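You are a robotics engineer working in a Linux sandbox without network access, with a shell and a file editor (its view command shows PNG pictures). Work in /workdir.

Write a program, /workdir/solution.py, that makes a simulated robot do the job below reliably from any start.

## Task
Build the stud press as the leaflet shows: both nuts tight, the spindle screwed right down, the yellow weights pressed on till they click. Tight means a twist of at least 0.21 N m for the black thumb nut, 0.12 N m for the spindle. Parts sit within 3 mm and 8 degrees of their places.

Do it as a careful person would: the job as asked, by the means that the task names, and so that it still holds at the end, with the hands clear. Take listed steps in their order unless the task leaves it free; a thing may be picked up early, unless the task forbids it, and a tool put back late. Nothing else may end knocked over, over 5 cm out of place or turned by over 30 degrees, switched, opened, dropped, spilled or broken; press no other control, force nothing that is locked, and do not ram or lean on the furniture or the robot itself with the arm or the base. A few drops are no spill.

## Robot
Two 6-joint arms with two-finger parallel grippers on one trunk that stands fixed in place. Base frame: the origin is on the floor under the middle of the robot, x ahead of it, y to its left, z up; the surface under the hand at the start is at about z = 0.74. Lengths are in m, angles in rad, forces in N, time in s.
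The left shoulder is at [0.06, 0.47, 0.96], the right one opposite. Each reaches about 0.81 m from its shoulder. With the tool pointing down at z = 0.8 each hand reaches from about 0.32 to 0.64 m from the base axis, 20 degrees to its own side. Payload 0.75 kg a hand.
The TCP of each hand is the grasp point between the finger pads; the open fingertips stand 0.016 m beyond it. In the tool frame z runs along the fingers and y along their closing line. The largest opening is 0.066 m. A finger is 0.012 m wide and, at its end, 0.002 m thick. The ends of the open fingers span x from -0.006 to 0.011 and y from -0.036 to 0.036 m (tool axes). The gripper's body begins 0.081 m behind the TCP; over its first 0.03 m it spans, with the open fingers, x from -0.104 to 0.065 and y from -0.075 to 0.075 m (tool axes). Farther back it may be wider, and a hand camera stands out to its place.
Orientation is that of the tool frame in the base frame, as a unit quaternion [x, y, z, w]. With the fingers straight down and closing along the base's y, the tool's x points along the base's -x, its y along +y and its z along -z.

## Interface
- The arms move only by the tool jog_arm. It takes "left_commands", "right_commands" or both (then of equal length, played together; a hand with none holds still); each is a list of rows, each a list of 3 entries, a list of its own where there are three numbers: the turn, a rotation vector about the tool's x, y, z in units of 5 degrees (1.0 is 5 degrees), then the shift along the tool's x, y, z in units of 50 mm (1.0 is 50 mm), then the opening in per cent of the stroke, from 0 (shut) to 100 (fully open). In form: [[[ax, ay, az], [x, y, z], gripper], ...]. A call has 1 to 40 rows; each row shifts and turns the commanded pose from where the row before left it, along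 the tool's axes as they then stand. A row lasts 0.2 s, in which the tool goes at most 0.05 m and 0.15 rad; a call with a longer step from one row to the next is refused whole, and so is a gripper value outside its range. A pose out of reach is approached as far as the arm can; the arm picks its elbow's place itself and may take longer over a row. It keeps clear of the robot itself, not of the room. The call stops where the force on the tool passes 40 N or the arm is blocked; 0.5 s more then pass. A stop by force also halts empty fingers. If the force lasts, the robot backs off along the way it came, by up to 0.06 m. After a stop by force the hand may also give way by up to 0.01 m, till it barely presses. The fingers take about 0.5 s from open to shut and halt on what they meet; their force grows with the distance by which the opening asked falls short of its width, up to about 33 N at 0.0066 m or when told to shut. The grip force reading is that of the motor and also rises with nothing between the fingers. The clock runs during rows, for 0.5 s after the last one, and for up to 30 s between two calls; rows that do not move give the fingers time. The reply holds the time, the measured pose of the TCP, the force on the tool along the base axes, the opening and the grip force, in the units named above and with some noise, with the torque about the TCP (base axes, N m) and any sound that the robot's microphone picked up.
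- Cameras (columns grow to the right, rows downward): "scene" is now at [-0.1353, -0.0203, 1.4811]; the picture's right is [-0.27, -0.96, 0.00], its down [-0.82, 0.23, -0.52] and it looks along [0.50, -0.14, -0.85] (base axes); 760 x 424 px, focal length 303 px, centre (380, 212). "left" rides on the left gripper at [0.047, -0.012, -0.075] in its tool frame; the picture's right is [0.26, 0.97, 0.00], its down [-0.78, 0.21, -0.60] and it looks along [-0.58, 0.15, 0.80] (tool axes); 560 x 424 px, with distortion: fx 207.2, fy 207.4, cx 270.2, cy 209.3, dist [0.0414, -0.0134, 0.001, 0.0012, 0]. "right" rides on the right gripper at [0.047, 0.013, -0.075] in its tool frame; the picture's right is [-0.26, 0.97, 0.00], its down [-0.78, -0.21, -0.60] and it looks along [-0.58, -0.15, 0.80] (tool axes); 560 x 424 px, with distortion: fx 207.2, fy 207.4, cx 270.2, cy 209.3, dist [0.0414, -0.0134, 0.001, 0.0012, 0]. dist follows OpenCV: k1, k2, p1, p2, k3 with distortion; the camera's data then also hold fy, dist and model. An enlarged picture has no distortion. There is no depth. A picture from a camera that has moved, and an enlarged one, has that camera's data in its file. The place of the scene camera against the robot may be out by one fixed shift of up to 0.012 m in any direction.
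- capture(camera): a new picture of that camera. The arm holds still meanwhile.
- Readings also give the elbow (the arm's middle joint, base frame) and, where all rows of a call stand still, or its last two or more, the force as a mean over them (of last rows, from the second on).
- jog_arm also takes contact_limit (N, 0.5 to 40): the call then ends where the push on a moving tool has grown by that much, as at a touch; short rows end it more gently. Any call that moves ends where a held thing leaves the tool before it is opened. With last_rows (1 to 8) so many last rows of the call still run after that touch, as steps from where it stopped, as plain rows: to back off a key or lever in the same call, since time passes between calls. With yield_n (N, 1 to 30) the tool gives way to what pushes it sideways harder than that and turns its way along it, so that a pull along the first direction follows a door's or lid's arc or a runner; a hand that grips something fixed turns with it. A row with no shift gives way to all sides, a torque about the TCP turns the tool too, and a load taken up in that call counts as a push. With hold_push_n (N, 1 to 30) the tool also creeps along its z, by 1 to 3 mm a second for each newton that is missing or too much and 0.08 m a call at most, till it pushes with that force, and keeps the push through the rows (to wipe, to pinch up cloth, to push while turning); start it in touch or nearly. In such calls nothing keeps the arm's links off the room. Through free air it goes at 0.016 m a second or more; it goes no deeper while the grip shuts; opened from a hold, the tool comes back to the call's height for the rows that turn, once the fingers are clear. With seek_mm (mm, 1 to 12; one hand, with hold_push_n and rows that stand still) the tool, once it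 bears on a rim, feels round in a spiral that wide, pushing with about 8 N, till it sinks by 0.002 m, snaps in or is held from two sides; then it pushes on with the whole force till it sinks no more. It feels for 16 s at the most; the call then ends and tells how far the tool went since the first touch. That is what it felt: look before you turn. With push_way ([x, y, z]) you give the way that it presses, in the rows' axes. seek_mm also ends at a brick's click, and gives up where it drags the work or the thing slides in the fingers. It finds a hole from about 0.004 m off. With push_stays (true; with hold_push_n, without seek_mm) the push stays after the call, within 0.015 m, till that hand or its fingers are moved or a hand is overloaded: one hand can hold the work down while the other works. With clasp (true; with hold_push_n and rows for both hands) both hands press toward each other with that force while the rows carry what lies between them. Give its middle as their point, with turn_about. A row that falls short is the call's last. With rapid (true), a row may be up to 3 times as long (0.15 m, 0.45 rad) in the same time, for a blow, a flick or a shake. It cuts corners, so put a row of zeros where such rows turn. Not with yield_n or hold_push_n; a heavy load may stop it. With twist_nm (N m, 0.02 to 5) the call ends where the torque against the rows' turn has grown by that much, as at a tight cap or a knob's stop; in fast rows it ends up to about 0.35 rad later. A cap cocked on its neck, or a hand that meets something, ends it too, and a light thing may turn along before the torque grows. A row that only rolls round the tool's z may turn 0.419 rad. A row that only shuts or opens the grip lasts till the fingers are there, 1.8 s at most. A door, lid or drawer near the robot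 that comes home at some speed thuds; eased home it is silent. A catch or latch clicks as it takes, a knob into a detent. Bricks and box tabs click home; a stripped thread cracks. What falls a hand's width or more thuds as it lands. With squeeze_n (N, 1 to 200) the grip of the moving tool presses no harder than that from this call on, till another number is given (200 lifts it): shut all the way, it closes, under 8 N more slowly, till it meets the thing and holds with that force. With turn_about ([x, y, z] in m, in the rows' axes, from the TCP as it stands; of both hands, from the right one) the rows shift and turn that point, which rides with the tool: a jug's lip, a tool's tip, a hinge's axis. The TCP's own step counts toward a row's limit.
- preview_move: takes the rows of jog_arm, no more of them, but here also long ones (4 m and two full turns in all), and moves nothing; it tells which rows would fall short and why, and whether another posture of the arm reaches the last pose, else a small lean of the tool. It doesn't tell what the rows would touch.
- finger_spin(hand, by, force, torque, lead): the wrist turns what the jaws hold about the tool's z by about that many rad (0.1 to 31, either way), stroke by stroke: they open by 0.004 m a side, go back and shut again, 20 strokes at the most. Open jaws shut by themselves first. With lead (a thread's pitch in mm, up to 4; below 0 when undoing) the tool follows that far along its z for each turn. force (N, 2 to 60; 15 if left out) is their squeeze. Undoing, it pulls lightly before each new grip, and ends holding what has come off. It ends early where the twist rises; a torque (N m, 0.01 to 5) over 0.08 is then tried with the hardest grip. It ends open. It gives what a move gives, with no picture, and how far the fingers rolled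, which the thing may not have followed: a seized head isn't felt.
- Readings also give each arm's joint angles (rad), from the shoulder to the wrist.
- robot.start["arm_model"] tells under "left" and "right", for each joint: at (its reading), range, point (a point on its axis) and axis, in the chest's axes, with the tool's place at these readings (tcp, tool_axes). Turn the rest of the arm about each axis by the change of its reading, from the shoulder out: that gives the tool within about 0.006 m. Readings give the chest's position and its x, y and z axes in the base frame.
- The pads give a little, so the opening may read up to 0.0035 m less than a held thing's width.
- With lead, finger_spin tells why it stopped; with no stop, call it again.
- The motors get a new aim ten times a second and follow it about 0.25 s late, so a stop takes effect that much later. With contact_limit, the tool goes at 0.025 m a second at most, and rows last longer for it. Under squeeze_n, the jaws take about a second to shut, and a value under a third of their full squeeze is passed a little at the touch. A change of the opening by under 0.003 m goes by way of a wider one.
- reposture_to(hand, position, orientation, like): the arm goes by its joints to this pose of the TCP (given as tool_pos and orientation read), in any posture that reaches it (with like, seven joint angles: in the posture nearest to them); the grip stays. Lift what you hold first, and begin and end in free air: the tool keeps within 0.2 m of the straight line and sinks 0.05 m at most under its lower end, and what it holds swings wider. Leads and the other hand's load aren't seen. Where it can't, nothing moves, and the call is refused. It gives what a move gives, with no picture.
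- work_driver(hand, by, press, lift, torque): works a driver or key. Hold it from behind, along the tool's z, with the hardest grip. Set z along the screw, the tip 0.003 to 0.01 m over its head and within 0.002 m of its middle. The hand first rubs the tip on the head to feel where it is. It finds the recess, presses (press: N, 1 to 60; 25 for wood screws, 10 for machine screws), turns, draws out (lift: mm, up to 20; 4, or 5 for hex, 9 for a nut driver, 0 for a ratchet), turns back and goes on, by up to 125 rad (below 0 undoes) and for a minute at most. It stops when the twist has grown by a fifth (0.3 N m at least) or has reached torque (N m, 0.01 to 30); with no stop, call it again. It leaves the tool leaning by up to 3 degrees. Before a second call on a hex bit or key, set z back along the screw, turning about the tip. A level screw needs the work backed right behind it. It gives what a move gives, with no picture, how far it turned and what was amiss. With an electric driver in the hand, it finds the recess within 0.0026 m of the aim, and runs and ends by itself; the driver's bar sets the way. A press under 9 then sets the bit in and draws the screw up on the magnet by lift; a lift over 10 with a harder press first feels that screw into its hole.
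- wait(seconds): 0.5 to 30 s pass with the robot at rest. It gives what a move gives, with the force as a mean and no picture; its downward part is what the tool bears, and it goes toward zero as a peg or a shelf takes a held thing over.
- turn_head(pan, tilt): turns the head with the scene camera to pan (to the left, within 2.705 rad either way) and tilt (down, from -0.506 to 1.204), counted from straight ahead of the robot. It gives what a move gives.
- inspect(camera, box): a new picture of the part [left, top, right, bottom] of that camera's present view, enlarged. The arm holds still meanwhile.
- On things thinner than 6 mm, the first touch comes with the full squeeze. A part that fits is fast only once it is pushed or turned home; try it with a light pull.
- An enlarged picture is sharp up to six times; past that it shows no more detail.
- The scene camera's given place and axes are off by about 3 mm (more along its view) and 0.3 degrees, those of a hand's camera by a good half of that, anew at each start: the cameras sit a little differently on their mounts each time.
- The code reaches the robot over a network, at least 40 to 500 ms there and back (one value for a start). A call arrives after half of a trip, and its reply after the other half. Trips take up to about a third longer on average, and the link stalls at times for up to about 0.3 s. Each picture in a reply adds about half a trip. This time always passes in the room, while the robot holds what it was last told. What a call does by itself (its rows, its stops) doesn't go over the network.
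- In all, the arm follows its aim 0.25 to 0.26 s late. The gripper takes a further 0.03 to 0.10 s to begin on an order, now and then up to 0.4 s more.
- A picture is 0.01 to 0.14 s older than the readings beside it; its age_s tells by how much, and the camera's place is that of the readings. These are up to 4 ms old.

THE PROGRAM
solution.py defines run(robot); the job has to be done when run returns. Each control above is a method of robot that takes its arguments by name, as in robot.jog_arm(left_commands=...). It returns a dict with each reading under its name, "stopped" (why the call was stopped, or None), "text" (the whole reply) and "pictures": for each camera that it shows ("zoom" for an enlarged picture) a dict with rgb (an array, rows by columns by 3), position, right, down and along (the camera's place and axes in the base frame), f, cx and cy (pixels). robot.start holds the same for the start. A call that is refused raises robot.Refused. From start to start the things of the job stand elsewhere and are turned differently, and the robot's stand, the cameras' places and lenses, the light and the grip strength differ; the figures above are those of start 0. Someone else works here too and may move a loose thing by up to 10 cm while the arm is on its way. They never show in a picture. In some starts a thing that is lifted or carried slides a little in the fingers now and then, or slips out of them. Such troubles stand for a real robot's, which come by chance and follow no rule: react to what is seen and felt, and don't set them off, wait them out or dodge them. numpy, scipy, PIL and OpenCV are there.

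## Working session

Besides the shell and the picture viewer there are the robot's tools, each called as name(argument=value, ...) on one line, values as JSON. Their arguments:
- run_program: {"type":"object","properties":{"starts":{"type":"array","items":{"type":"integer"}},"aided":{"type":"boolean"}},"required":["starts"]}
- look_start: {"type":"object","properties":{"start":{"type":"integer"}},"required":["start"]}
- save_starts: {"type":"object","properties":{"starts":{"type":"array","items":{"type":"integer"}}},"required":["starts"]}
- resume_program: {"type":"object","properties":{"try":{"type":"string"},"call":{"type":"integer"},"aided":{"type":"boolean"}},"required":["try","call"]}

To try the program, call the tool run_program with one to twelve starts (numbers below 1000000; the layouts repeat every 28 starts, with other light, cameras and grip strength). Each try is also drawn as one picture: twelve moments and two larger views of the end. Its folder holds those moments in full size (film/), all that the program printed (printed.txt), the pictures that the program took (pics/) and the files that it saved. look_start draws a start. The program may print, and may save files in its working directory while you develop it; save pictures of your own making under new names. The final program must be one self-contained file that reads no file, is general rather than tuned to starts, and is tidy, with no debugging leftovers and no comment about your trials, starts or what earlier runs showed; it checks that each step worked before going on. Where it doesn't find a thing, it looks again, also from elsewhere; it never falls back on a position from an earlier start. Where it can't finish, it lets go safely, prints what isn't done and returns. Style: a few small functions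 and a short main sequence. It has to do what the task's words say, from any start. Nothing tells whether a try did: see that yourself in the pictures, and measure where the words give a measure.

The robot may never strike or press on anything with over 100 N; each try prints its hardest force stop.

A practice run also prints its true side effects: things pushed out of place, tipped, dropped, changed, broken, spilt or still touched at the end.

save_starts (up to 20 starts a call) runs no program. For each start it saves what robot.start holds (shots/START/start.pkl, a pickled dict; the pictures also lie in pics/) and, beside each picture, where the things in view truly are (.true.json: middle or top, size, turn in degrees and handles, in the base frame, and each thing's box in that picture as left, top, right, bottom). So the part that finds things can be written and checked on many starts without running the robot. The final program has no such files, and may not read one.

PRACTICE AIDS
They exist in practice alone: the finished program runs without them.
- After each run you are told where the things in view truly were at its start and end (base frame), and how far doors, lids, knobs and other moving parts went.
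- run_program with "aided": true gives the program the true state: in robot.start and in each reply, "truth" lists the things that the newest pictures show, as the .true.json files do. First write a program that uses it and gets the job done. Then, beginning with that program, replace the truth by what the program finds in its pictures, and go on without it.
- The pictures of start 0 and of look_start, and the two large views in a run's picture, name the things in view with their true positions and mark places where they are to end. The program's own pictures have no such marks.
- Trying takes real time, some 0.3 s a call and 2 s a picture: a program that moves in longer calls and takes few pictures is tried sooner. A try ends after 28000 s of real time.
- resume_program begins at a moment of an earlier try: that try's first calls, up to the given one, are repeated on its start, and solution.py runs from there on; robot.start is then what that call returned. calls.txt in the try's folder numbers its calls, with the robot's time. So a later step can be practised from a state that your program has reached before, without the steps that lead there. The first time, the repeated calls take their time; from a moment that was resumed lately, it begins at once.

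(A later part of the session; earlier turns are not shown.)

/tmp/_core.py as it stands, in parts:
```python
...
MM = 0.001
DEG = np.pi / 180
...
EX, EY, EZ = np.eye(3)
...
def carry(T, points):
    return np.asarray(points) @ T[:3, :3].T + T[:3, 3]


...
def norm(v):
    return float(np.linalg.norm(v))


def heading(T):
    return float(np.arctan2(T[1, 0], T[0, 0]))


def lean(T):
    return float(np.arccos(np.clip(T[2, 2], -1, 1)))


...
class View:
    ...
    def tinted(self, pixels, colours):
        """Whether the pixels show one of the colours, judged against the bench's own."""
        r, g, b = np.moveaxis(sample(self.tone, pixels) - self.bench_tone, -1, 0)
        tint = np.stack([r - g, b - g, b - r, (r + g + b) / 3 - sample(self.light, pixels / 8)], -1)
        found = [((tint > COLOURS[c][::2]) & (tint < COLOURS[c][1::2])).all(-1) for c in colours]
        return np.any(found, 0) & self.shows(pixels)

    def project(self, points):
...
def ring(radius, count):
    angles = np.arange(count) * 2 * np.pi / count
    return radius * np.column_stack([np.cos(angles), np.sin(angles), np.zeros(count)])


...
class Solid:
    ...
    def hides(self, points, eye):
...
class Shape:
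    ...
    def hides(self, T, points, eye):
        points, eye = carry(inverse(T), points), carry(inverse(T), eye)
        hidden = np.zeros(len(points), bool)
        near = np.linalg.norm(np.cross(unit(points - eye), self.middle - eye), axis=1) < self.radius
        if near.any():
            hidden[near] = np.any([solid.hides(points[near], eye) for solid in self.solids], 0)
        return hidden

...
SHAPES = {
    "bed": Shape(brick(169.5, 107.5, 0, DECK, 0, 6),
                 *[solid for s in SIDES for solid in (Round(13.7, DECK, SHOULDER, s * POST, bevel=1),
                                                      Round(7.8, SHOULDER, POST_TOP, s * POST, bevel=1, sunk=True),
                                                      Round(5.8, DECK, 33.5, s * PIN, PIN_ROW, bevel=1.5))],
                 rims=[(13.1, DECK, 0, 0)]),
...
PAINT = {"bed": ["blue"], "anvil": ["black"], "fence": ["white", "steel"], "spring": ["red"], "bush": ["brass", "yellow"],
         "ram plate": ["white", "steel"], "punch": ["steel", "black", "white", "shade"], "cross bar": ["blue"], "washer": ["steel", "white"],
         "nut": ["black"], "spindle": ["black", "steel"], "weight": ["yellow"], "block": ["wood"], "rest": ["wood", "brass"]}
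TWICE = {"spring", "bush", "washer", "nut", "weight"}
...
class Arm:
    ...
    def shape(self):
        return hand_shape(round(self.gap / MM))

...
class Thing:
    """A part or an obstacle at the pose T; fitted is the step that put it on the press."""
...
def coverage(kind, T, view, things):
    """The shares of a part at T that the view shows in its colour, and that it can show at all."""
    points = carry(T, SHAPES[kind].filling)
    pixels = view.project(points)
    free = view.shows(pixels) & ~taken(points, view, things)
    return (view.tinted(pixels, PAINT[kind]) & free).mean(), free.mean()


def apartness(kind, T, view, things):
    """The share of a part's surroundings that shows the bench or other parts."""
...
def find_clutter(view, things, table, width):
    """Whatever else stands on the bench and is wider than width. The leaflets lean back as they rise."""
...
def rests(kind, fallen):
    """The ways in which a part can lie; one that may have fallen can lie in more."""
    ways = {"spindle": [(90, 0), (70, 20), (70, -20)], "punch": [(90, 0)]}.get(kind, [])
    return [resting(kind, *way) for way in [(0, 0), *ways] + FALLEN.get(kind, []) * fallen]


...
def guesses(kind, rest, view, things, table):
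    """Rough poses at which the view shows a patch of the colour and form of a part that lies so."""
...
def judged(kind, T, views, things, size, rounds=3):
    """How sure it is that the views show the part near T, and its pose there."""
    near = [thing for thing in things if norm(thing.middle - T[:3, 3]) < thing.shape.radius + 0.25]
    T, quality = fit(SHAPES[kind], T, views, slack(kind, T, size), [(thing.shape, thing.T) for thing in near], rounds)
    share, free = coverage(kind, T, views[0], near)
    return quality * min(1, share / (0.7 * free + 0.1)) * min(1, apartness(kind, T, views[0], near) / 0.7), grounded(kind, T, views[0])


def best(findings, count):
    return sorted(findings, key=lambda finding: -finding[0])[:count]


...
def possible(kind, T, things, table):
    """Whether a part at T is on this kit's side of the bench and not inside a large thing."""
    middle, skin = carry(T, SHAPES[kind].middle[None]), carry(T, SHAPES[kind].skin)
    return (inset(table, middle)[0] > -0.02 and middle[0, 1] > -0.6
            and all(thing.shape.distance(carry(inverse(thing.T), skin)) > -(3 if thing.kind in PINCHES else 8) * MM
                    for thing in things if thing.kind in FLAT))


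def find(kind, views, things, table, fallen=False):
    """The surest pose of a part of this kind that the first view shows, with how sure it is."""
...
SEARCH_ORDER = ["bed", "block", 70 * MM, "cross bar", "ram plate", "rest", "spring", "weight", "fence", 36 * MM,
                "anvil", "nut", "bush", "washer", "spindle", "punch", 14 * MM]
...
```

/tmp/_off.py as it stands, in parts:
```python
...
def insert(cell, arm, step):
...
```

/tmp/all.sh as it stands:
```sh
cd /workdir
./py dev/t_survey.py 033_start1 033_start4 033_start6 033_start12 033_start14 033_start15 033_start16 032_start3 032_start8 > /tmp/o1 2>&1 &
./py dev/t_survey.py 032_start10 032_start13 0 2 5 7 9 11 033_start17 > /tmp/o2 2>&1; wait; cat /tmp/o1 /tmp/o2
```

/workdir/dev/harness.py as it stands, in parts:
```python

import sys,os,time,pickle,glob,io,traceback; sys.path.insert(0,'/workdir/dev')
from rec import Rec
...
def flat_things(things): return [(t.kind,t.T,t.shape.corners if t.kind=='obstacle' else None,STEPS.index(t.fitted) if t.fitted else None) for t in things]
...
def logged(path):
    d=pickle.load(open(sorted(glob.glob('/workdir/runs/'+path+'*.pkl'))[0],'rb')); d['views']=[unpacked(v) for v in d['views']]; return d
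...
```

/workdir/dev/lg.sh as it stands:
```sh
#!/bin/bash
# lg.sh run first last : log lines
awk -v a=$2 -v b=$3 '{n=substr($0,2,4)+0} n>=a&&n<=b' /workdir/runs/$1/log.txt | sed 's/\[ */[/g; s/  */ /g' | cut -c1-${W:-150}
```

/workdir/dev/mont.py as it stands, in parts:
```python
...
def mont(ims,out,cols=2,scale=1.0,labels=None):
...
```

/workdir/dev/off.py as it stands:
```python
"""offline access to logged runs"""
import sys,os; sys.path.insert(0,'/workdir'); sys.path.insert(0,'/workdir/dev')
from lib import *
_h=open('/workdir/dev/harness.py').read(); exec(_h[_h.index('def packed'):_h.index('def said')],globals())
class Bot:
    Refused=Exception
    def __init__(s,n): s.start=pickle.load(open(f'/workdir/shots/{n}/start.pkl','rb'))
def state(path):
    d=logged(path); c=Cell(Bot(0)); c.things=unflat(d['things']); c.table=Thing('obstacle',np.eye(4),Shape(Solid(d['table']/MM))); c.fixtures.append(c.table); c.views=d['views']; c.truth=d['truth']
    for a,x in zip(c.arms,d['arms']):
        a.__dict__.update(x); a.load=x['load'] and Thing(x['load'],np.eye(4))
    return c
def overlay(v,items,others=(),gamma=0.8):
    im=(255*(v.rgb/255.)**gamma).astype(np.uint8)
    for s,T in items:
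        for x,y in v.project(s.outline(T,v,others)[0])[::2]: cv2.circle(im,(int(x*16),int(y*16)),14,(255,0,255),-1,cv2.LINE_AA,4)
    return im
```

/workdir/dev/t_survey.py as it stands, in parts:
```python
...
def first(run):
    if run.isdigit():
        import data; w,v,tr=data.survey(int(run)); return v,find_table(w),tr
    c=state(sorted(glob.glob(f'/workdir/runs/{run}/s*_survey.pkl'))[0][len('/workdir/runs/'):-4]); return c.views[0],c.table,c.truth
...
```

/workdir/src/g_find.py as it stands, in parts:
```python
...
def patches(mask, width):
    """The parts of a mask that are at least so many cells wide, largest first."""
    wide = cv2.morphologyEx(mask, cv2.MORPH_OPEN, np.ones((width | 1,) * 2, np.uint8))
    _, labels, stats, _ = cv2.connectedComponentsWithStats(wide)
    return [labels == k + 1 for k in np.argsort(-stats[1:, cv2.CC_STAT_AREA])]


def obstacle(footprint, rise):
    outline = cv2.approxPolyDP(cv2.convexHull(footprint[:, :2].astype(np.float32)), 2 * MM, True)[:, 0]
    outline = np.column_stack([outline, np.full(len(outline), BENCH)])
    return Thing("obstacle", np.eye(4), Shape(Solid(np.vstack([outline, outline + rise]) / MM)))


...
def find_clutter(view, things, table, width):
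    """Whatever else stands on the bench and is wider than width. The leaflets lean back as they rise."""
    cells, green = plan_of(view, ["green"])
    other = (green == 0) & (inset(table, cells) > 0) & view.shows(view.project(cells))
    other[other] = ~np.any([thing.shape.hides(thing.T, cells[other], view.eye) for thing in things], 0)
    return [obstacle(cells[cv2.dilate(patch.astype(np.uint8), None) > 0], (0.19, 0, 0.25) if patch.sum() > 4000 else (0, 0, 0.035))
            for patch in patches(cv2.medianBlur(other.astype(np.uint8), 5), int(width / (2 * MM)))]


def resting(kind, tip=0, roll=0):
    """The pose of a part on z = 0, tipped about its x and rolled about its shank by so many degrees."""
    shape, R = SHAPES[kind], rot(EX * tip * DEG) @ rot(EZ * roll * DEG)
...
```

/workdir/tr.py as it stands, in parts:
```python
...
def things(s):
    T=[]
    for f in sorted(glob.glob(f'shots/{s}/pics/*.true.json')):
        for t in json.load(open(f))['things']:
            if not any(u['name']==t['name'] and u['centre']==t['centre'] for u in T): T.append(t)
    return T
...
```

View /workdir/pics/m.png

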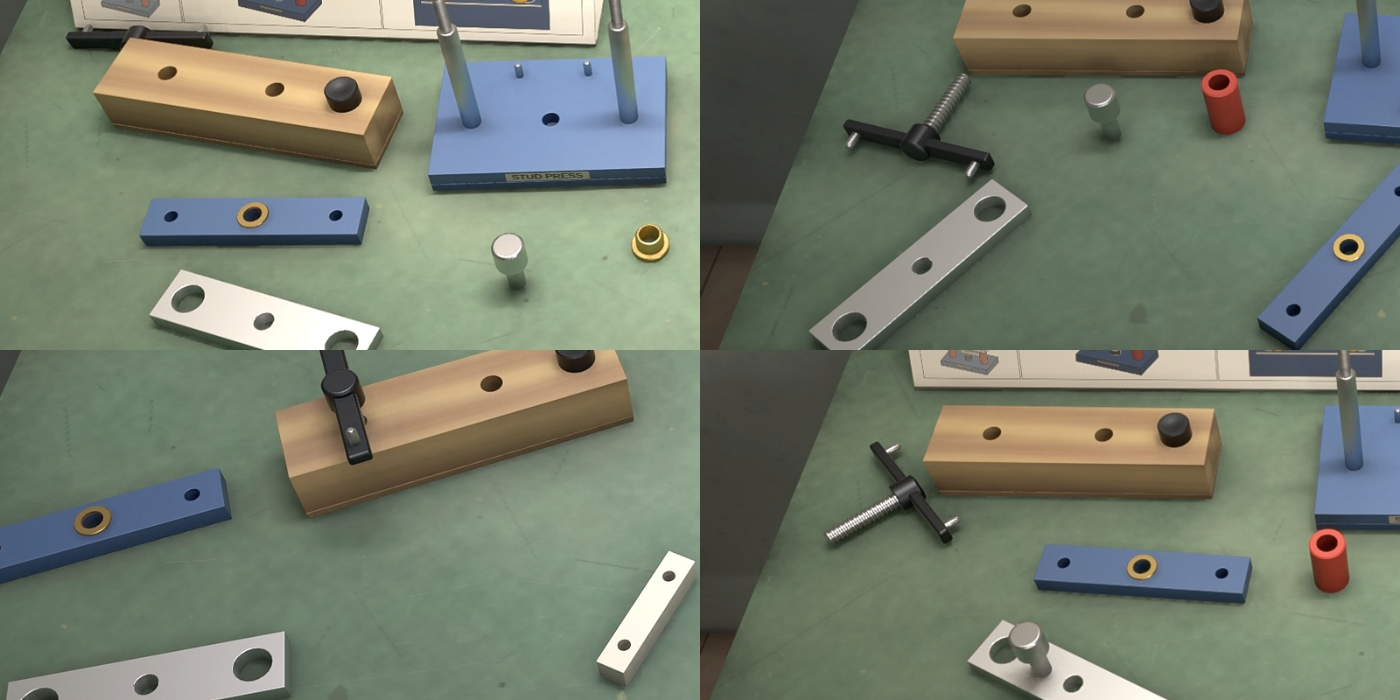

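```bash
cd /workdir; cat > /tmp/a.py <<'E'
from off import *
import t_survey
v,table,tr=t_survey.first('9'); things=[]
for kind in SEARCH_ORDER:
    if kind=='spindle': break
    if kind not in SHAPES: things+=find_clutter(v,things,table,kind); continue
    for n in range(1+(kind in TWICE)):
        q,T=find(kind,[v],things,table); things.append(Thing(kind,T))
print(tr['spindle'][0]['centre'],[(np.round(t.middle,2),round(t.shape.radius,2)) for t in things if t.kind=='obstacle'])
m0=np.array(tr['spindle'][0]['centre'])
for rest in rests('spindle',False):
    gs=guesses('spindle',rest,v,things,table)
    d=[norm(carry(T,SHAPES['spindle'].middle)-m0) for T in gs]
    f=best([judged('spindle',T,[v],things,8,1) for T in gs],8)
    f=best([judged('spindle',T,[v],things,8) for _,T in f],3)
    f=best([judged('spindle',T,[v],things,4) for _,T in f],1)[0]
    print(len(gs),np.argmin(d),'%.0f'%(min(d)/MM),'%.2f'%f[0],f[1][:3,3]/MM,'%.0f %.0f'%(lean(f[1])/DEG,np.arcsin(f[1][2,0])/DEG),possible('spindle',f[1],things,table),coverage('spindle',f[1],v,things),apartness('spindle',f[1],v,things))
im=overlay(v,[(t.shape,t.T) for t in things]); p=v.project(np.array([0.42,0.28,0.75])).astype(int)
mont([im[max(p[1]-200,0):p[1]+200,max(p[0]-420,0):p[0]+380]],'pics/m.png',1)
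E
./py /tmp/a.py 2>&1 | tail
```

```text
[0.466, 0.4, 0.751] [(array([0.82, 0.11, 0.86]), np.float64(0.34)), (array([ 0.83, -0.57,  0.86]), np.float64(0.33)), (array([ 0.57, -0.63,  0.76]), np.float64(0.06)), (array([ 0.48, -0.51,  0.76]), np.float64(0.06)), (array([ 0.37, -0.62,  0.76]), np.float64(0.05))]
16 15 65 0.23 [560.85 -47.5  741.59] 9 3 True (np.float64(0.2909090909090909), np.float64(0.34545454545454546)) 0.6703296703296703
30 27 26 0.36 [542.35 -52.3  761.31] 100 2 True (np.float64(0.3181818181818182), np.float64(0.3181818181818182)) 0.5384615384615384
30 29 56 0.36 [522.03 -50.32 742.38] 46 18 False (np.float64(0.3), np.float64(0.3181818181818182)) 0.5849056603773585
30 13 9 0.36 [522.87 -44.61 743.2 ] 60 -18 False (np.float64(0.33636363636363636), np.float64(0.37272727272727274)) 0.6020408163265306
```

View /workdir/pics/m.png

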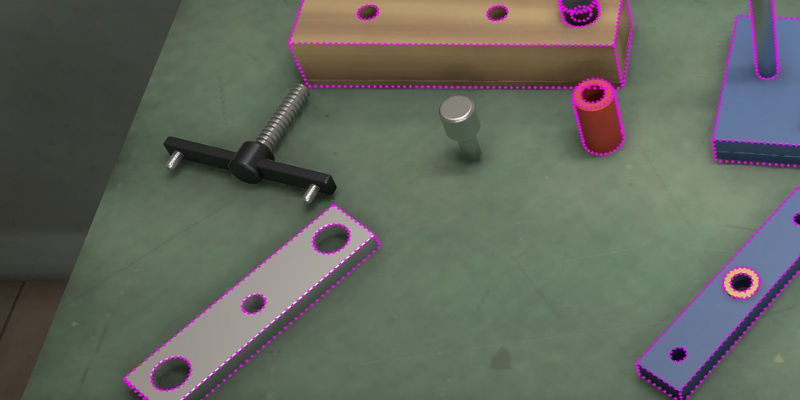

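```bash
cd /workdir; cat >> /tmp/a.py <<'E'
rest=rests('spindle',False)[1]; gs=guesses('spindle',rest,v,things,table)
print([np.round(carry(T,SHAPES['spindle'].middle)[:2]/MM).astype(int).tolist() for T in gs])
px=np.dstack(np.meshgrid(np.arange(v.size[0]),np.arange(v.size[1]))).astype(np.float32)
m=v.tinted(px,PAINT['spindle']); im2=v.rgb.copy(); im2[m]=(255,0,255)
mont([cv2.resize(i[:,100:1500],None,fx=.8,fy=.8) for i in (im,im2)],'pics/m.png',1)
E
./py /tmp/a.py 2>&1 | tail -1
```

```text
[[625, -58], [607, -106], [600, -102], [614, -78], [634, -107], [645, -72], [599, -94], [601, -107], [595, -91], [615, -114], [608, -81], [619, -121], [657, -87], [440, 362], [640, -104], [647, -78], [579, -53], [630, -107], [602, -110], [503, 356], [500, 402], [605, -82], [635, -101], [656, -99], [638, -74], [645, -101], [614, -79], [491, 405], [592, -77], [524, 353]]
```

View /workdir/pics/m.png

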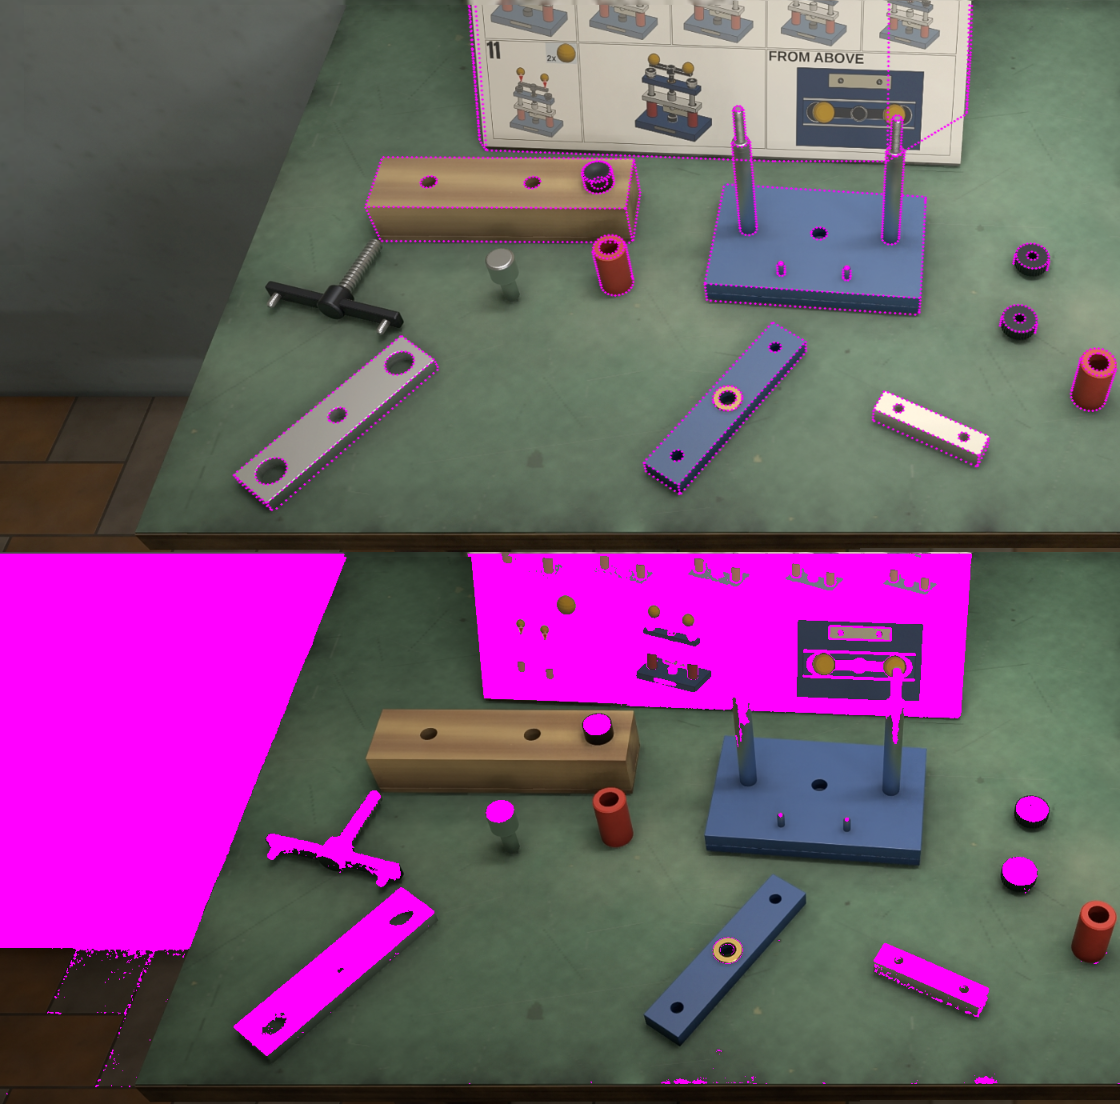

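```bash
cd /workdir; cat > /tmp/e.py <<'E'
import sys; sys.path.insert(0,'/workdir/dev'); from ed import sub
sub('g_find.py','''    other[other] = ~np.any([thing.shape.hides(thing.T, cells[other], view.eye) for thing in things], 0)
    return [obstacle(cells[cv2.dilate(patch.astype(np.uint8), None) > 0], (0.19, 0, 0.25) if patch.sum() > 4000 else (0, 0, 0.035))
            for patch in patches(cv2.medianBlur(other.astype(np.uint8), 5), int(width / (2 * MM)))]
''','''    other[other] = ~np.any([thing.shape.hides(thing.T, cells[other], view.eye) for thing in things], 0)
    other = cv2.medianBlur(other.astype(np.uint8), 5)
    if width > 0.05:
        other = cv2.morphologyEx(other, cv2.MORPH_CLOSE, np.ones((1, 17), np.uint8)) & (green == 0)
    return [obstacle(cells[cv2.dilate(patch.astype(np.uint8), None) > 0], (0.19, 0, 0.25) if patch.sum() > 4000 else (0, 0, 0.035))
            for patch in patches(other, int(width / (2 * MM)))]
''')
E
python3 /tmp/e.py; cat >> /tmp/a.py <<'E'
for T in gs[:8]:
    s,U=judged('spindle',T,[v],things,8,1); s2,U2=judged('spindle',U,[v],things,8)
    print(np.round(carry(T,SHAPES['spindle'].middle)[:2]/MM),round(heading(T)/DEG),'%.2f %.2f'%(s,s2),np.round(carry(U2,SHAPES['spindle'].middle)/MM),round(lean(U2)/DEG),possible('spindle',U,things,table))
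E
./py /tmp/a.py 2>&1 | tail -14 | cut -c1-220
```

```text
[0.466, 0.4, 0.751] [(array([0.82, 0.11, 0.86]), np.float64(0.34)), (array([ 0.83, -0.57,  0.86]), np.float64(0.33)), (array([ 0.57, -0.63,  0.76]), np.float64(0.06)), (array([ 0.48, -0.51,  0.76]), np.float64(0.06)), (a
16 7 58 0.20 [411.76 344.23 739.59] 14 -8 True (np.float64(0.5636363636363636), np.float64(0.9818181818181818)) 0.9782608695652174
30 27 9 0.44 [512.59 374.24 750.82] 91 0 True (np.float64(0.9181818181818182), np.float64(1.0)) 0.978021978021978
30 13 15 0.24 [493.35 359.06 750.77] 76 6 True (np.float64(0.6454545454545455), np.float64(1.0)) 0.9166666666666666
30 0 9 0.33 [506.45 371.02 744.54] 81 1 True (np.float64(0.7545454545454545), np.float64(1.0)) 0.9230769230769231
[[440, 362], [503, 356], [500, 402], [491, 405], [524, 353], [469, 382], [447, 332], [443, 366], [518, 402], [440, 366], [414, 355], [431, 397], [485, 356], [412, 369], [521, 398], [476, 356], [455, 408], [424, 394], [48
[440. 362.] 170 0.16 0.12 [436. 367. 758.] 97 True
[503. 356.] 180 0.16 0.17 [513. 352. 756.] 102 True
[500. 402.] -10 0.18 0.09 [497. 402. 754.] 86 False
[491. 405.] 0 0.20 0.10 [460. 404. 766.] 90 True
[524. 353.] 180 0.19 0.10 [514. 355. 755.] 96 True
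[469. 382.] -100 0.48 0.44 [473. 386. 750.] 91 True
[447. 332.] -130 0.16 0.09 [445. 328. 753.] 97 False
[443. 366.] 160 0.17 0.13 [439. 370. 755.] 100 True
```

```bash
cd /workdir; bash /tmp/all.sh | sed 's/|bed.*|anv/|anv/'; cat > /tmp/a.py <<'E'
from off import *
d=pickle.load(open(glob.glob('runs/033_start17/s0135_survey.pkl')[0],'rb'))
c=state('033_start17/s0135_survey'); v=c.views[0]; things=[]
for kind in SEARCH_ORDER:
    if kind not in SHAPES: things+=find_clutter(v,things,c.table,kind); continue
    for n in range(1+(kind in TWICE)):
        q,T=find(kind,[v],things,c.table); things.append(Thing(kind,T))
d['things']=flat_things(things); pickle.dump(d,open('runs/033_start17/s9000_good.pkl','wb'))
E
./py /tmp/a.py 2>&1 | tail -3
```

```text
033_start1 |anv 57 |nut 63 56 |bus 56 55 |was 59 57 |spi 20 |pun 51 [4] 65s
033_start4 |anv 47 |nut 47 44 |bus 46 44 |was 45 42 |spi 37 |pun 45 [6] 68s
033_start6 |anv 45 |nut 52 48 |bus 47 45 |was 46 42 |spi 39 |pun 35 [5] 75s
033_start12 |anv 61 |nut 66 60 |bus 70 56 |was 64 57 |spi 45 |pun 46 [1] 34s
033_start14 |anv 56 |nut 65 63 |bus 64 63 |was 67 61 |spi 49 |pun 16 [2] 23s
033_start15 |anv 45 |nut 48 47 |bus 54 49 |was 50 48 |spi 47 |pun 46 [2] 30s
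033_start16 |anv 49 |nut 53 53 |bus 57 57 |was 49 49 |spi 43 |pun 30 [3] 34s
032_start3 |anv 56 |nut 58 55 |bus 59 48 |was 58 55 |spi 52 |pun 46 [1] 25s
032_start8 |anv 53 |nut 59 58 |bus 53 53 |was 54 53 |spi 54 |pun 46 [2] 22s
032_start10 |anv 48 |nut 52 48 |bus 53 48 |was 43 41 |spi 45 |pun 43 [1] 27s
032_start13 |anv 47 |nut 50 49 |bus 54 38 |was 52 48 |spi 53 |pun 37 [2] 27s
0 |anv 48 |nut 51 47 |bus 53 46 |was 48 48 |spi 45 |pun 41 [1] 36s
2 |anv 51 |nut 56 50 |bus 60 52 |was 51 51 |spi 47 |pun 45 [1] 35s
5 |anv 65 |nut 68 66 |bus 59 53 |was 60 53 |spi 53 |pun 54 [1] 25s
7 |anv 60 |nut 63 53 |bus 67 51 |was 67 67 |spi 48 |pun 42 [1] 35s
9 |anv 51 |nut 54 51 |bus 51 50 |was 51 50 |spi 44 |pun 49 [2] 30s
11 |anv 58 |nut 58 52 |bus 69 55 |was 67 62 |spi 49 |pun 52 [3] 29s
033_start17 |anv 51 |nut 53 51 |bus 51 48 |was 48 48 |spi 52 |pun 43 [3] 63s
```

```bash
cd /workdir; ./py dev/virt.py 033_start17/s9000 2>&1 | tail; dev/lg.sh 033_start15 0 2000 | grep -n -B14 -A3 TROUBLE | cut -d: -f2- | cut -c1-170
```

```text
start 033_start17_s9000 bed(48,2,-98): sprR0>(34,-18) busR0>(40,-22) nutL0>(40,20) TOWR30s0>(34,-5,-153;49) fenL0>(46,44) TOWR0s0>(31,-2,171;2) anvL22 fenL-7 sprR-30 sprR-30 busR-7 busR-30 ramL7 punL0 croL0 wasR0 wasR0 nutR0 nutL7 spiL-30 weiR7 weiR-7 | sim 1181s cpu 168s ['anvil 25s', 'bush 21s', 'washer 21s', 'washer 24s']
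    close: anvil/put/hand/bed 1.9
179-[558 1173] measure bush [320.6 -140.9 740. ] lean 0.0 d [-0.5 -0.7 0. ] [0. 0. 0.] q 0.59
180-[566 1180] measure bush [320.6 -139.7 739.8] lean 0.7 d [-0. 1.2 -0.2] [0.1 -0.7 -0. ] q 0.60
181-[570 1186] check_load bush [388.8 -45.9 901. ] lean 0.4 d [0.1 -0.1 -0.2] [0.1 0.2 -0. ] q 0.61
182-[571 1186] align bed [348.2 -1.6 740.5] lean 0.1 d [0.5 0.2 0.5] [0. 0.1 -0.1] q 0.47
183-[573 1190] peck 87.5 True [-1.6 -1.6 84.1] [-0.4 1.2 0.1] F [-2.5 -3.5 -0.4] T [50. 10. -30.] gap 19.1 
184-[581 1199] peck 54.5 True [-0.1 -0.9 50.4] [-0.8 0.6 -0.1] F [-3.2 -4.4 -0.1] T [0. -60. 60.] gap 19.1 
185-[582 1202] home 0.0 [0.8 -0.6 0.4] [-0.3 -0.3 0.2] F [0.6 0.8 7.2] T [-110. 100. 60.] gap 19.1 False
186-[587 1206] align bed [347.6 -1.5 741. ] lean 0.1 d [-0.6 0.1 1. ] [-0.1 0. 0. ] q 0.52
187-[587 1206] measure bush [388.7 -43.3 806.2] lean 1.0 d [0.2 0. -0.3] [-0.5 -0.8 0. ] q 0.63
bush cpu 385 real 1632
ram plate
190-[587 1206] > shift [ram plate@[362, 202, 740]] [[R hold7~0w38 0.114] [R hold15~0w38 0.5481] [R hold0~0w38 1.056]]
191-[587 1206] > pick L spindle@[397, 167, 758]/89 hold-75~0w12
192-[591 1222] measure spindle [396.9 168.5 746.2] lean 84.0 d [-0.2 1.1 -12.2] [-9.4 -6.8 -1.3] q 0.40
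[591 1222] TROUBLE pick Trouble("the spindle can't be taken as planned")
194-[591 1222] > clear_hands
195-[597 1234] > survey
196-[608 1234] follow_bed bed [348. -2. 740.] lean 0.0 d [0.4 -0.5 0. ] [0. 0. 0.] q 0.47
--
426-[1216 2139] align bed [347.5 -1.9 739.8] lean 0.4 d [0.1 0.1 -0.2] [-0.3 0.3 0.2] q 0.54
427-[1216 2139] sight cross bar [348.4 -2.3 860.9] lean 0.0 d [0.9 -0.4 -0.1] [0. 0. 0.4] q 0.40
428-[1220 2145] peck 32.0 False [-0.5 -0.4 29.5] [0.3 -0. -0.6] F [-2. 2.6 1.9] T [60. 90. -10.] gap 10.6 
429-[1223 2146] check_load spindle [348.2 -0.7 881.4] lean 1.5 d [-0.4 -0.5 0.3] [-1.2 0.4 0.8] q 0.54
430-[1224 2146] align bed [347.5 -2.1 740.1] lean 0.4 d [-0. -0.1 0.1] [-0.3 0.3 -0.3] q 0.58
431-[1224 2146] sight cross bar [348.4 -2.5 861. ] lean 0.0 d [0.9 -0.4 -0. ] [0. 0. -0.3] q 0.51
432-[1231 2155] peck 32.0 False [0.5 -1. 31.1] [-0.8 -0.2 0.5] F [-1.3 1.9 2.4] T [70. 10. -40.] gap 10.6 
433-[1234 2156] check_load spindle [349.6 -1.3 884.3] lean 0.4 d [-0.5 -0.5 0.3] [-1.2 0.5 0.8] q 0.54
434-[1235 2156] align bed [347.5 -1.9 739.9] lean 0.4 d [0.1 0.2 -0.1] [-0.3 0.3 0.2] q 0.55
435-[1235 2156] sight cross bar [348.4 -2.2 861. ] lean 0.0 d [0.9 -0.4 -0. ] [0. 0. 0.2] q 0.41
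436-[1239 2162] peck 32.0 False [0.1 -0.7 31.8] [-0.6 0.6 -0.4] F [-3.3 3.1 2.5] T [20. -50. 60.] gap 10.6 
437-[1242 2163] check_load spindle [348.8 -0.8 879.9] lean 0.4 d [-0.5 -0.5 0.3] [-1.2 0.5 0.8] q 0.54
438-[1243 2163] align bed [347.6 -2. 740.1] lean 0.4 d [0.1 -0.2 0.1] [-0.3 0.3 -0.2] q 0.54
439-[1243 2163] sight cross bar [348.5 -2.4 861. ] lean 0.0 d [0.9 -0.4 -0. ] [0. 0. -0.2] q 0.47
[1243 2163] TROUBLE do_step Trouble("the spindle doesn't go on")
441-[1243 2163] > clear_hands
442-[1244 2166] > set_down L
443-[1246 2166] check_load spindle [348.5 -0.9 880.3] lean 0.3 d [-0.5 -0.5 0.3] [-1.2 0.5 0.9] q 0.54
```

```bash
cd /workdir; W=135 dev/lg.sh 033_start15 1100 1400 | grep -v "align bed" | cut -c1-135
```

```text
[1104 2031] measure spindle [398.2 165.8 746.7] lean 86.7 d [0.6 -1.4 -0.1] [0.5 -0.3 1.2] q 0.45
[1109 2044] check_load spindle [349.6 -1.9 886. ] lean 0.2 d [-0.6 -0.4 0.2] [-0.6 0.3 0.1] q 0.55
[1110 2044] sight cross bar [348.3 -2.4 861. ] lean 0.0 d [0.6 -0.1 0. ] [0. 0. -0.1] q 0.44
[1120 2057] peck 32.0 False [0.1 0.3 31.5] [-0.2 0.5 -0.3] F [-3.7 3.9 2.3] T [90. 10. 30.] gap 10.6 
[1123 2058] check_load spindle [349.1 -1.4 880.2] lean 0.3 d [-0.4 -0.4 0.2] [-0.6 0.1 0.2] q 0.54
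[1124 2058] sight cross bar [348.4 -2.5 861. ] lean 0.0 d [0.6 -0.2 0. ] [0. 0. -0.2] q 0.48
[1128 2064] peck 32.0 False [-0.6 -0.5 31.4] [-0.6 0. 0.1] F [-3.3 4.7 3.4] T [80. 40. 30.] gap 10.6 
[1131 2064] check_load spindle [350. -2.1 883.8] lean 0.4 d [-0.5 -0.4 0.2] [-0.6 0.2 0.1] q 0.54
[1132 2064] sight cross bar [348.5 -2.6 860.9] lean 0.0 d [1. -0.6 -0.1] [0. 0. 0.6] q 0.42
[1141 2075] peck 32.0 False [0.7 -0.9 31.8] [-0.4 0.1 -0.1] F [-3.4 4.1 2.9] T [40. -40. -10.] gap 10.6 
[1144 2076] check_load spindle [349.3 -1.2 881.1] lean 0.3 d [-0.5 -0.4 0.2] [-0.6 0.1 0.2] q 0.54
[1145 2076] sight cross bar [348.5 -2.6 861. ] lean 0.0 d [1. -0.6 -0. ] [0. 0. -0.3] q 0.47
[1152 2085] peck 32.0 False [0.2 -0.5 31.4] [-0.6 0.1 0.1] F [-3.2 3.8 2.1] T [50. -70. 10.] gap 10.6 
[1155 2086] check_load spindle [349.6 -1.9 883.1] lean 0.4 d [-0.5 -0.4 0.2] [-0.6 0.1 0.2] q 0.54
[1156 2086] sight cross bar [348.4 -2.5 861. ] lean 0.0 d [1. -0.6 -0. ] [0. 0. 0.] q 0.44
[1159 2089] check_load spindle [348.1 -0.9 888. ] lean 0.4 d [-0.5 -0.4 0.2] [-0.6 0.2 0.2] q 0.54
[1160 2089] sight cross bar [348.2 -2.3 861. ] lean 0.0 d [1. -0.5 -0. ] [0. 0. 0.1] q 0.42
[1169 2100] peck 32.0 False [0. -0.1 31.2] [0.1 0.6 -0.4] F [-4.2 3.8 4.3] T [50. -10. -20.] gap 10.6 
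[1172 2101] check_load spindle [348.6 -1.4 880.5] lean 0.6 d [-0.5 -0.4 0.2] [-0.6 0.1 0.2] q 0.54
[1173 2101] sight cross bar [348.4 -2.5 861. ] lean 0.0 d [1. -0.5 -0. ] [0. 0. -0.2] q 0.48
[1181 2111] peck 32.0 False [-0.1 -0.4 31.2] [-0.7 0.4 0.1] F [-4.4 6.2 5. ] T [110. 20. 30.] gap 10.6 
[1184 2112] check_load spindle [348.5 -1.5 878.9] lean 0.7 d [-0.5 -0.4 0.2] [-0.6 0.1 0.2] q 0.54
[1185 2112] sight cross bar [348.3 -2.3 861. ] lean 0.0 d [1. -0.5 -0. ] [0. 0. 0.] q 0.37
[1190 2119] peck 32.0 False [-0.3 -0.2 31.3] [0.1 0.4 -0.4] F [-2.5 3.9 5.9] T [120. 110. -60.] gap 10.6 
[1193 2120] check_load spindle [348.1 -0.4 877. ] lean 0.7 d [-0.5 -0.4 0.2] [-0.6 0.1 0.3] q 0.54
[1194 2120] sight cross bar [348.4 -2.5 861. ] lean 0.0 d [1. -0.5 -0. ] [0. 0. -0.1] q 0.48
[1199 2126] peck 32.0 False [0.1 -0.8 31. ] [-0.7 0.9 0.8] F [-3.5 5.6 3.8] T [50. -60. 30.] gap 10.6 
[1202 2128] check_load spindle [349.7 -2.2 883.2] lean 0.7 d [-0.5 -0.4 0.2] [-0.6 0.1 0.3] q 0.54
[1203 2128] sight cross bar [348.4 -2.4 860.9] lean 0.0 d [1. -0.4 -0.1] [0. 0. 0.3] q 0.43
[1206 2131] check_load spindle [347.7 -0.4 883.3] lean 0.7 d [-0.4 -0.4 0.2] [-0.6 0. 0.3] q 0.53
[1207 2131] sight cross bar [348.3 -2.4 861. ] lean 0.0 d [0.9 -0.4 -0. ] [0. 0. -0.3] q 0.47
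[1212 2138] peck 32.0 False [-0.2 -0.7 31.7] [-0.6 0.1 -0.2] F [-1.7 1. 3.2] T [90. 60. -60.] gap 10.6 
[1215 2139] check_load spindle [348.7 -1.5 882.7] lean 0.7 d [-0.5 -0.4 0.2] [-0.5 0.1 0.3] q 0.54
[1216 2139] sight cross bar [348.4 -2.3 860.9] lean 0.0 d [0.9 -0.4 -0.1] [0. 0. 0.4] q 0.40
[1220 2145] peck 32.0 False [-0.5 -0.4 29.5] [0.3 -0. -0.6] F [-2. 2.6 1.9] T [60. 90. -10.] gap 10.6 
[1223 2146] check_load spindle [348.2 -0.7 881.4] lean 1.5 d [-0.4 -0.5 0.3] [-1.2 0.4 0.8] q 0.54
[1224 2146] sight cross bar [348.4 -2.5 861. ] lean 0.0 d [0.9 -0.4 -0. ] [0. 0. -0.3] q 0.51
[1231 2155] peck 32.0 False [0.5 -1. 31.1] [-0.8 -0.2 0.5] F [-1.3 1.9 2.4] T [70. 10. -40.] gap 10.6 
[1234 2156] check_load spindle [349.6 -1.3 884.3] lean 0.4 d [-0.5 -0.5 0.3] [-1.2 0.5 0.8] q 0.54
[1235 2156] sight cross bar [348.4 -2.2 861. ] lean 0.0 d [0.9 -0.4 -0. ] [0. 0. 0.2] q 0.41
[1239 2162] peck 32.0 False [0.1 -0.7 31.8] [-0.6 0.6 -0.4] F [-3.3 3.1 2.5] T [20. -50. 60.] gap 10.6 
[1242 2163] check_load spindle [348.8 -0.8 879.9] lean 0.4 d [-0.5 -0.5 0.3] [-1.2 0.5 0.8] q 0.54
[1243 2163] sight cross bar [348.5 -2.4 861. ] lean 0.0 d [0.9 -0.4 -0. ] [0. 0. -0.2] q 0.47
[1243 2163] TROUBLE do_step Trouble("the spindle doesn't go on")
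[1243 2163] > clear_hands
[1244 2166] > set_down L
[1246 2166] check_load spindle [348.5 -0.9 880.3] lean 0.3 d [-0.5 -0.5 0.3] [-1.2 0.5 0.9] q 0.54
[1249 2177] check_load spindle [408.8 205.6 789.6] lean 94.5 d [-0.3 -0.2 5.4] [1.5 -3.9 -0.4] q 0.56
[1258 2187] measure spindle [408.7 204.8 752.9] lean 92.4 d [-0.8 -1.3 2.1] [-2.1 -4. -0.2] q 0.49
[1260 2196] > survey
[1271 2196] follow_bed bed [348.2 -2.1 740. ] lean 0.0 d [0.7 -0. 0. ] [0. 0. 0.4] q 0.42
[1271 2196] find bed 0.17 (array([356.6, 6.1, 740. ]), 0)
[1271 2196] bed bed@[348, -2, 740] -47 lacks [] clutter 6
[1271 2196] > do_step step13:spindle
[1271 2196] > pick L spindle@[409, 205, 753]/92 hold52~0w12
[1274 2215] measure spindle [408.8 204.8 754.2] lean 93.1 d [0. -0.1 1.4] [0. -0.8 -0.2] q 0.50
[1277 2218] measure spindle [408.9 203.8 754.4] lean 93.0 d [0.1 -0.9 0.2] [-0.5 -0.1 -0.8] q 0.51
[1282 2222] measure spindle [408.2 203.3 754.6] lean 93.0 d [-0.6 -0.6 0.2] [0.8 0.5 0.6] q 0.54
[1286 2231] check_load spindle [346.1 0.5 881.8] lean 1.1 d [-0.5 -0.9 0.1] [-0.9 0.6 -0.2] q 0.51
[1287 2231] sight cross bar [348.5 -2.2 861. ] lean 0.0 d [0.9 -0.3 -0. ] [0. 0. -0.] q 0.57
[1296 2241] peck 32.0 False [-0.4 -0.1 32. ] [-0.1 0.6 -0.8] F [-1.2 3.1 4.4] T [80. 80. -40.] gap 10.6 
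[1299 2242] check_load spindle [346.6 -0.9 877.4] lean 0.3 d [-0.5 -0.9 0.1] [-0.8 0.7 -0.1] q 0.51
[1300 2242] sight cross bar [348.6 -1.6 861. ] lean 0.0 d [0.9 0.2 -0. ] [0. 0. -0.6] q 0.40
[1306 2250] peck 32.0 True [1.4 1. 27.6] [0.5 -0.1 0.6] F [-2.1 3.6 1.8] T [30. -150. 40.] gap 10.6 
[1307 2251] home 28.0 [1.4 0.6 27.6] [-0.1 -0.1 0.2] F [1.7 1.9 1.5] T [100. 10. 0.] gap 10.6 False
[1312 2255] measure spindle [348.3 -1.6 872.1] lean 0.3 d [-0.2 0.1 -0.9] [0.2 0.2 -0.2] q 0.50
[1312 2255] > screw_down spindle@[348, -2, 872]
[1316 2270] measure spindle [348.1 -2.4 873.6] lean 0.0 d [0.1 -0.7 1.5] [0. 0. -0.1] q 0.50
[1316 2270] height 28.6 yaw -1
[1328 2288] stroke 0.1 {'hold_push_n': 3} False rolled 3.13 grip 33 F [-1.3 -0.4 8.4] T [-80. 130. 70.] gap 21.0 
[1330 2288] measure spindle [349. -2.3 870.1] lean 0.0 d [0. 0.5 0.1] [0. 0. 0.8] q 0.49
[1330 2288] height 25.1 yaw 0
[1343 2308] stroke 0.1 {} False rolled 3.13 grip 33 F [1.2 2.7 0. ] T [-70. 90. 30.] gap 21.2 
[1345 2308] measure spindle [349.1 -2.1 866.6] lean 0.0 d [-0. 0.2 -0.4] [0. 0. 0.3] q 0.48
[1345 2308] height 21.6 yaw 2
[1353 2325] stroke 0.1 {} False rolled 3.13 grip 33 F [0.4 0.4 -6.3] T [120. 10. 110.] gap 21.2 
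[1355 2325] measure spindle [348.8 -2.4 863. ] lean 0.0 d [-0.2 -0.2 -0.4] [0. 0. 0.4] q 0.49
[1355 2325] height 18.0 yaw 3
[1363 2340] stroke 0.1 {} False rolled 3.13 grip 32 F [-1.5 -1.5 0.2] T [-30. 100. 50.] gap 21.1 
[1365 2340] measure spindle [348.7 -2.4 859.3] lean 0.0 d [-0.1 0. -0.3] [0. 0. -0.5] q 0.49
[1365 2340] height 14.3 yaw 3
[1374 2356] stroke 0.1 {} False rolled 3.13 grip 33 F [0.6 0.7 -2.7] T [20. 100. 60.] gap 21.1 
[1376 2356] measure spindle [348.7 -2.5 855.9] lean 0.0 d [-0.1 -0.1 -0.3] [0. 0. 0.1] q 0.49
[1376 2356] height 10.9 yaw 4
[1384 2371] stroke 0.1 {} False rolled 3.13 grip 33 F [3.5 7. 0.2] T [-60. 170. 40.] gap 20.8 
[1386 2371] measure spindle [348.6 -2.6 852.6] lean 0.0 d [-0. -0.1 0.1] [0. 0. 0.1] q 0.48
[1386 2371] height 7.6 yaw 5
[1395 2387] stroke 0.1 {} False rolled 3.13 grip 33 F [3.3 3. -0.7] T [-20. 90. 80.] gap 20.9 
[1397 2387] measure spindle [348.5 -2.5 848.9] lean 0.0 d [-0.1 0.1 -0.6] [0. 0. 0.] q 0.48
[1397 2387] height 3.9 yaw 6
```

```bash
cd /workdir; W=135 dev/lg.sh 033_start15 1060 1104 | grep -v "align bed" | cut -c1-135; ls runs/033_start15/ | grep -E "v(1123|1223|1299)"; cat > /tmp/a.py <<'E'
from off import *
ims=[]
for a,b in (('v1123_check','v1124_sight'),('v1299_check','v1300_sight')):
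    d=logged('033_start15/'+a); e=logged('033_start15/'+b)
    for v in (d['views'][1],e['views'][1]):
        ims.append(overlay(v,[(SHAPES['spindle'],d['T']),(SHAPES['cross bar'],e['T'])],[(SHAPES['spindle'],d['T'])]))
mont(ims,'pics/m.png',2)
E
./py /tmp/a.py 2>&1 | tail -3
```

```text
[1060 1969] stroke 0.3 {} False rolled 0.43 grip 33 F [-1.8 -4. 1.3] T [40. -50. 430.] gap 25.8 
[1062 1969] measure nut [387.4 -44.4 879.6] lean 0.0 d [0.8 0.1 -0. ] [0. 0. 0.] q 0.54
[1062 1969] height 0.1 yaw -24
[1074 1984] stroke 0.3 {} True rolled 0.08 grip 33 F [1.4 2.2 1.3] T [-60. 40. -60.] gap 26.3 stopped in row 3 (right hand): the torque
[1076 1984] measure nut [387.3 -44.2 879.4] lean 0.0 d [-0.1 0.1 -0.4] [0. 0. 0.] q 0.59
[1076 1984] height -0.1 yaw -29
[1083 1996] stroke 0.3 {} True rolled 0.32 grip 33 F [1.6 1.6 0.9] T [-120. 50. -190.] gap 26.4 stopped in row 8 (right hand): the torq
[1085 1996] measure nut [387.5 -44.5 879.6] lean 0.0 d [0.1 -0.1 0.2] [0. 0. 0.] q 0.52
[1085 1996] height 0.1 yaw -47
[1085 1996] DONE step12:nut cpu 478 real 2490
[1085 1996] > do_step step13:spindle
[1085 1996] > pick L spindle@[397, 168, 746]/84 hold52~0w12
[1090 2018] measure spindle [397.2 168.5 746.7] lean 87.1 d [0.3 0. 0.5] [-1.4 2.8 -0.3] q 0.42
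[1094 2022] measure spindle [397.6 167.2 746.7] lean 87.1 d [0.4 -1.3 -0. ] [-1.1 -0.2 1. ] q 0.36
[1104 2031] measure spindle [398.2 165.8 746.7] lean 86.7 d [0.6 -1.4 -0.1] [0.5 -0.3 1.2] q 0.45
v1123_check_load_spindle.pkl
v1223_check_load_spindle.pkl
v1299_check_load_spindle.pkl
```

View /workdir/pics/m.png

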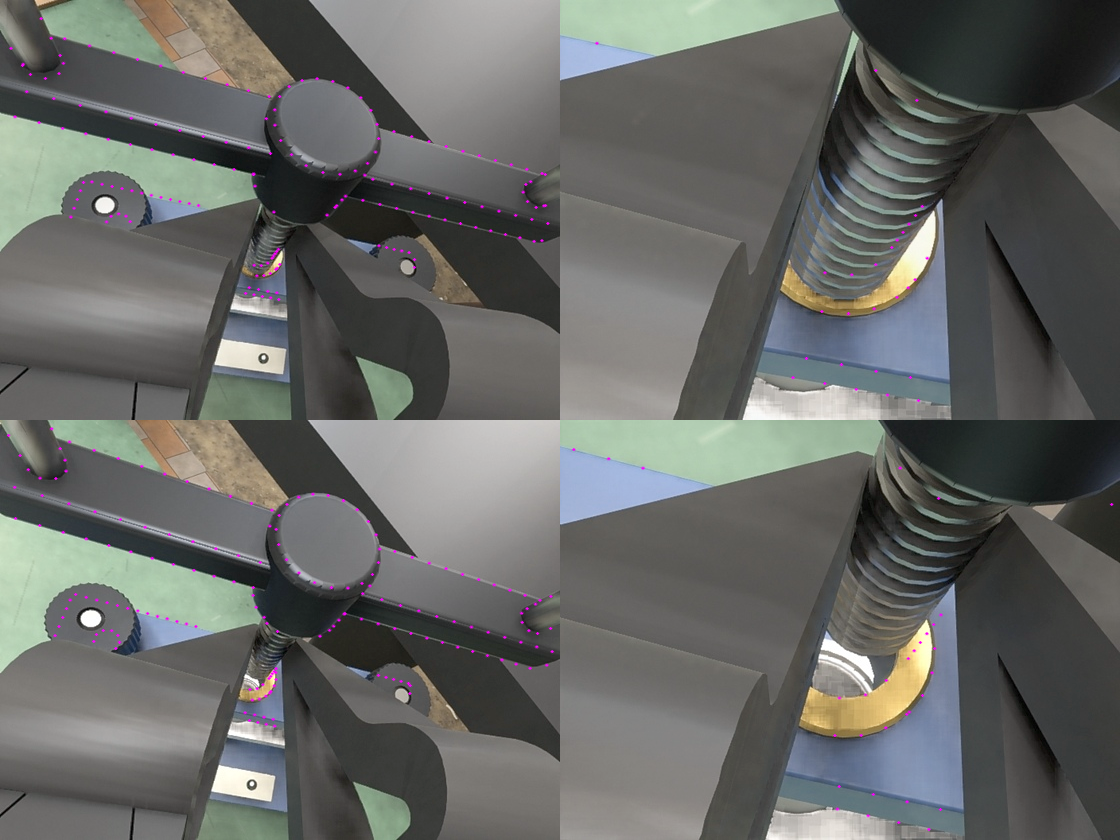

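```bash
cd /workdir; cat > /tmp/a.py <<'E'
from off import *
ims=[]
def circ(im,v,T,d,z,col,s):
    p=v.project(carry(T,ring(d/2*MM,60)+EZ*z*MM))
    cv2.polylines(im,[np.round(((p-o)*s+s/2-.5)*16).astype(np.int32)],True,col,1,cv2.LINE_AA,4)
for a in ('1109','1123','1172','1193','1286','1299'):
    d=logged(f'033_start15/v{a}_check'); e=logged(f'033_start15/v{int(a)+1}_sight')
    v=e['views'][1]; c=v.project(carry(d['T'],EZ*0.003)); o=(c-100).astype(int); s=2
    im=cv2.resize(v.rgb[o[1]:o[1]+200,o[0]:o[0]+200],None,fx=s,fy=s,interpolation=cv2.INTER_CUBIC)
    im=cv2.copyMakeBorder(im,0,400-im.shape[0],0,400-im.shape[1],0)
    circ(im,v,d['T'],9,0,(255,0,255),s); circ(im,v,d['T'],11.2,1.5,(255,0,0),s); circ(im,v,e['T'],12.7,15.6,(0,255,255),s); circ(im,v,e['T'],21.5,15.6,(0,255,255),s)
    cv2.putText(im,a+' %s'%np.round((d['T'][:3,3]-carry(e['T'],EZ*0.0156))/MM,1),(3,14),0,0.5,(255,255,0),1)
    ims.append(im); print(np.round((v.eye-d['T'][:3,3])/MM))
mont(ims,'pics/m.png',3)
E
./py /tmp/a.py 2>&1 | tail -6
```

```text
[ 37.  17. 117.]
[ 37.  18. 117.]
[ 37.  18. 116.]
[ 38.  17. 116.]
[ 42.  19. 115.]
[ 39.  19. 116.]
```

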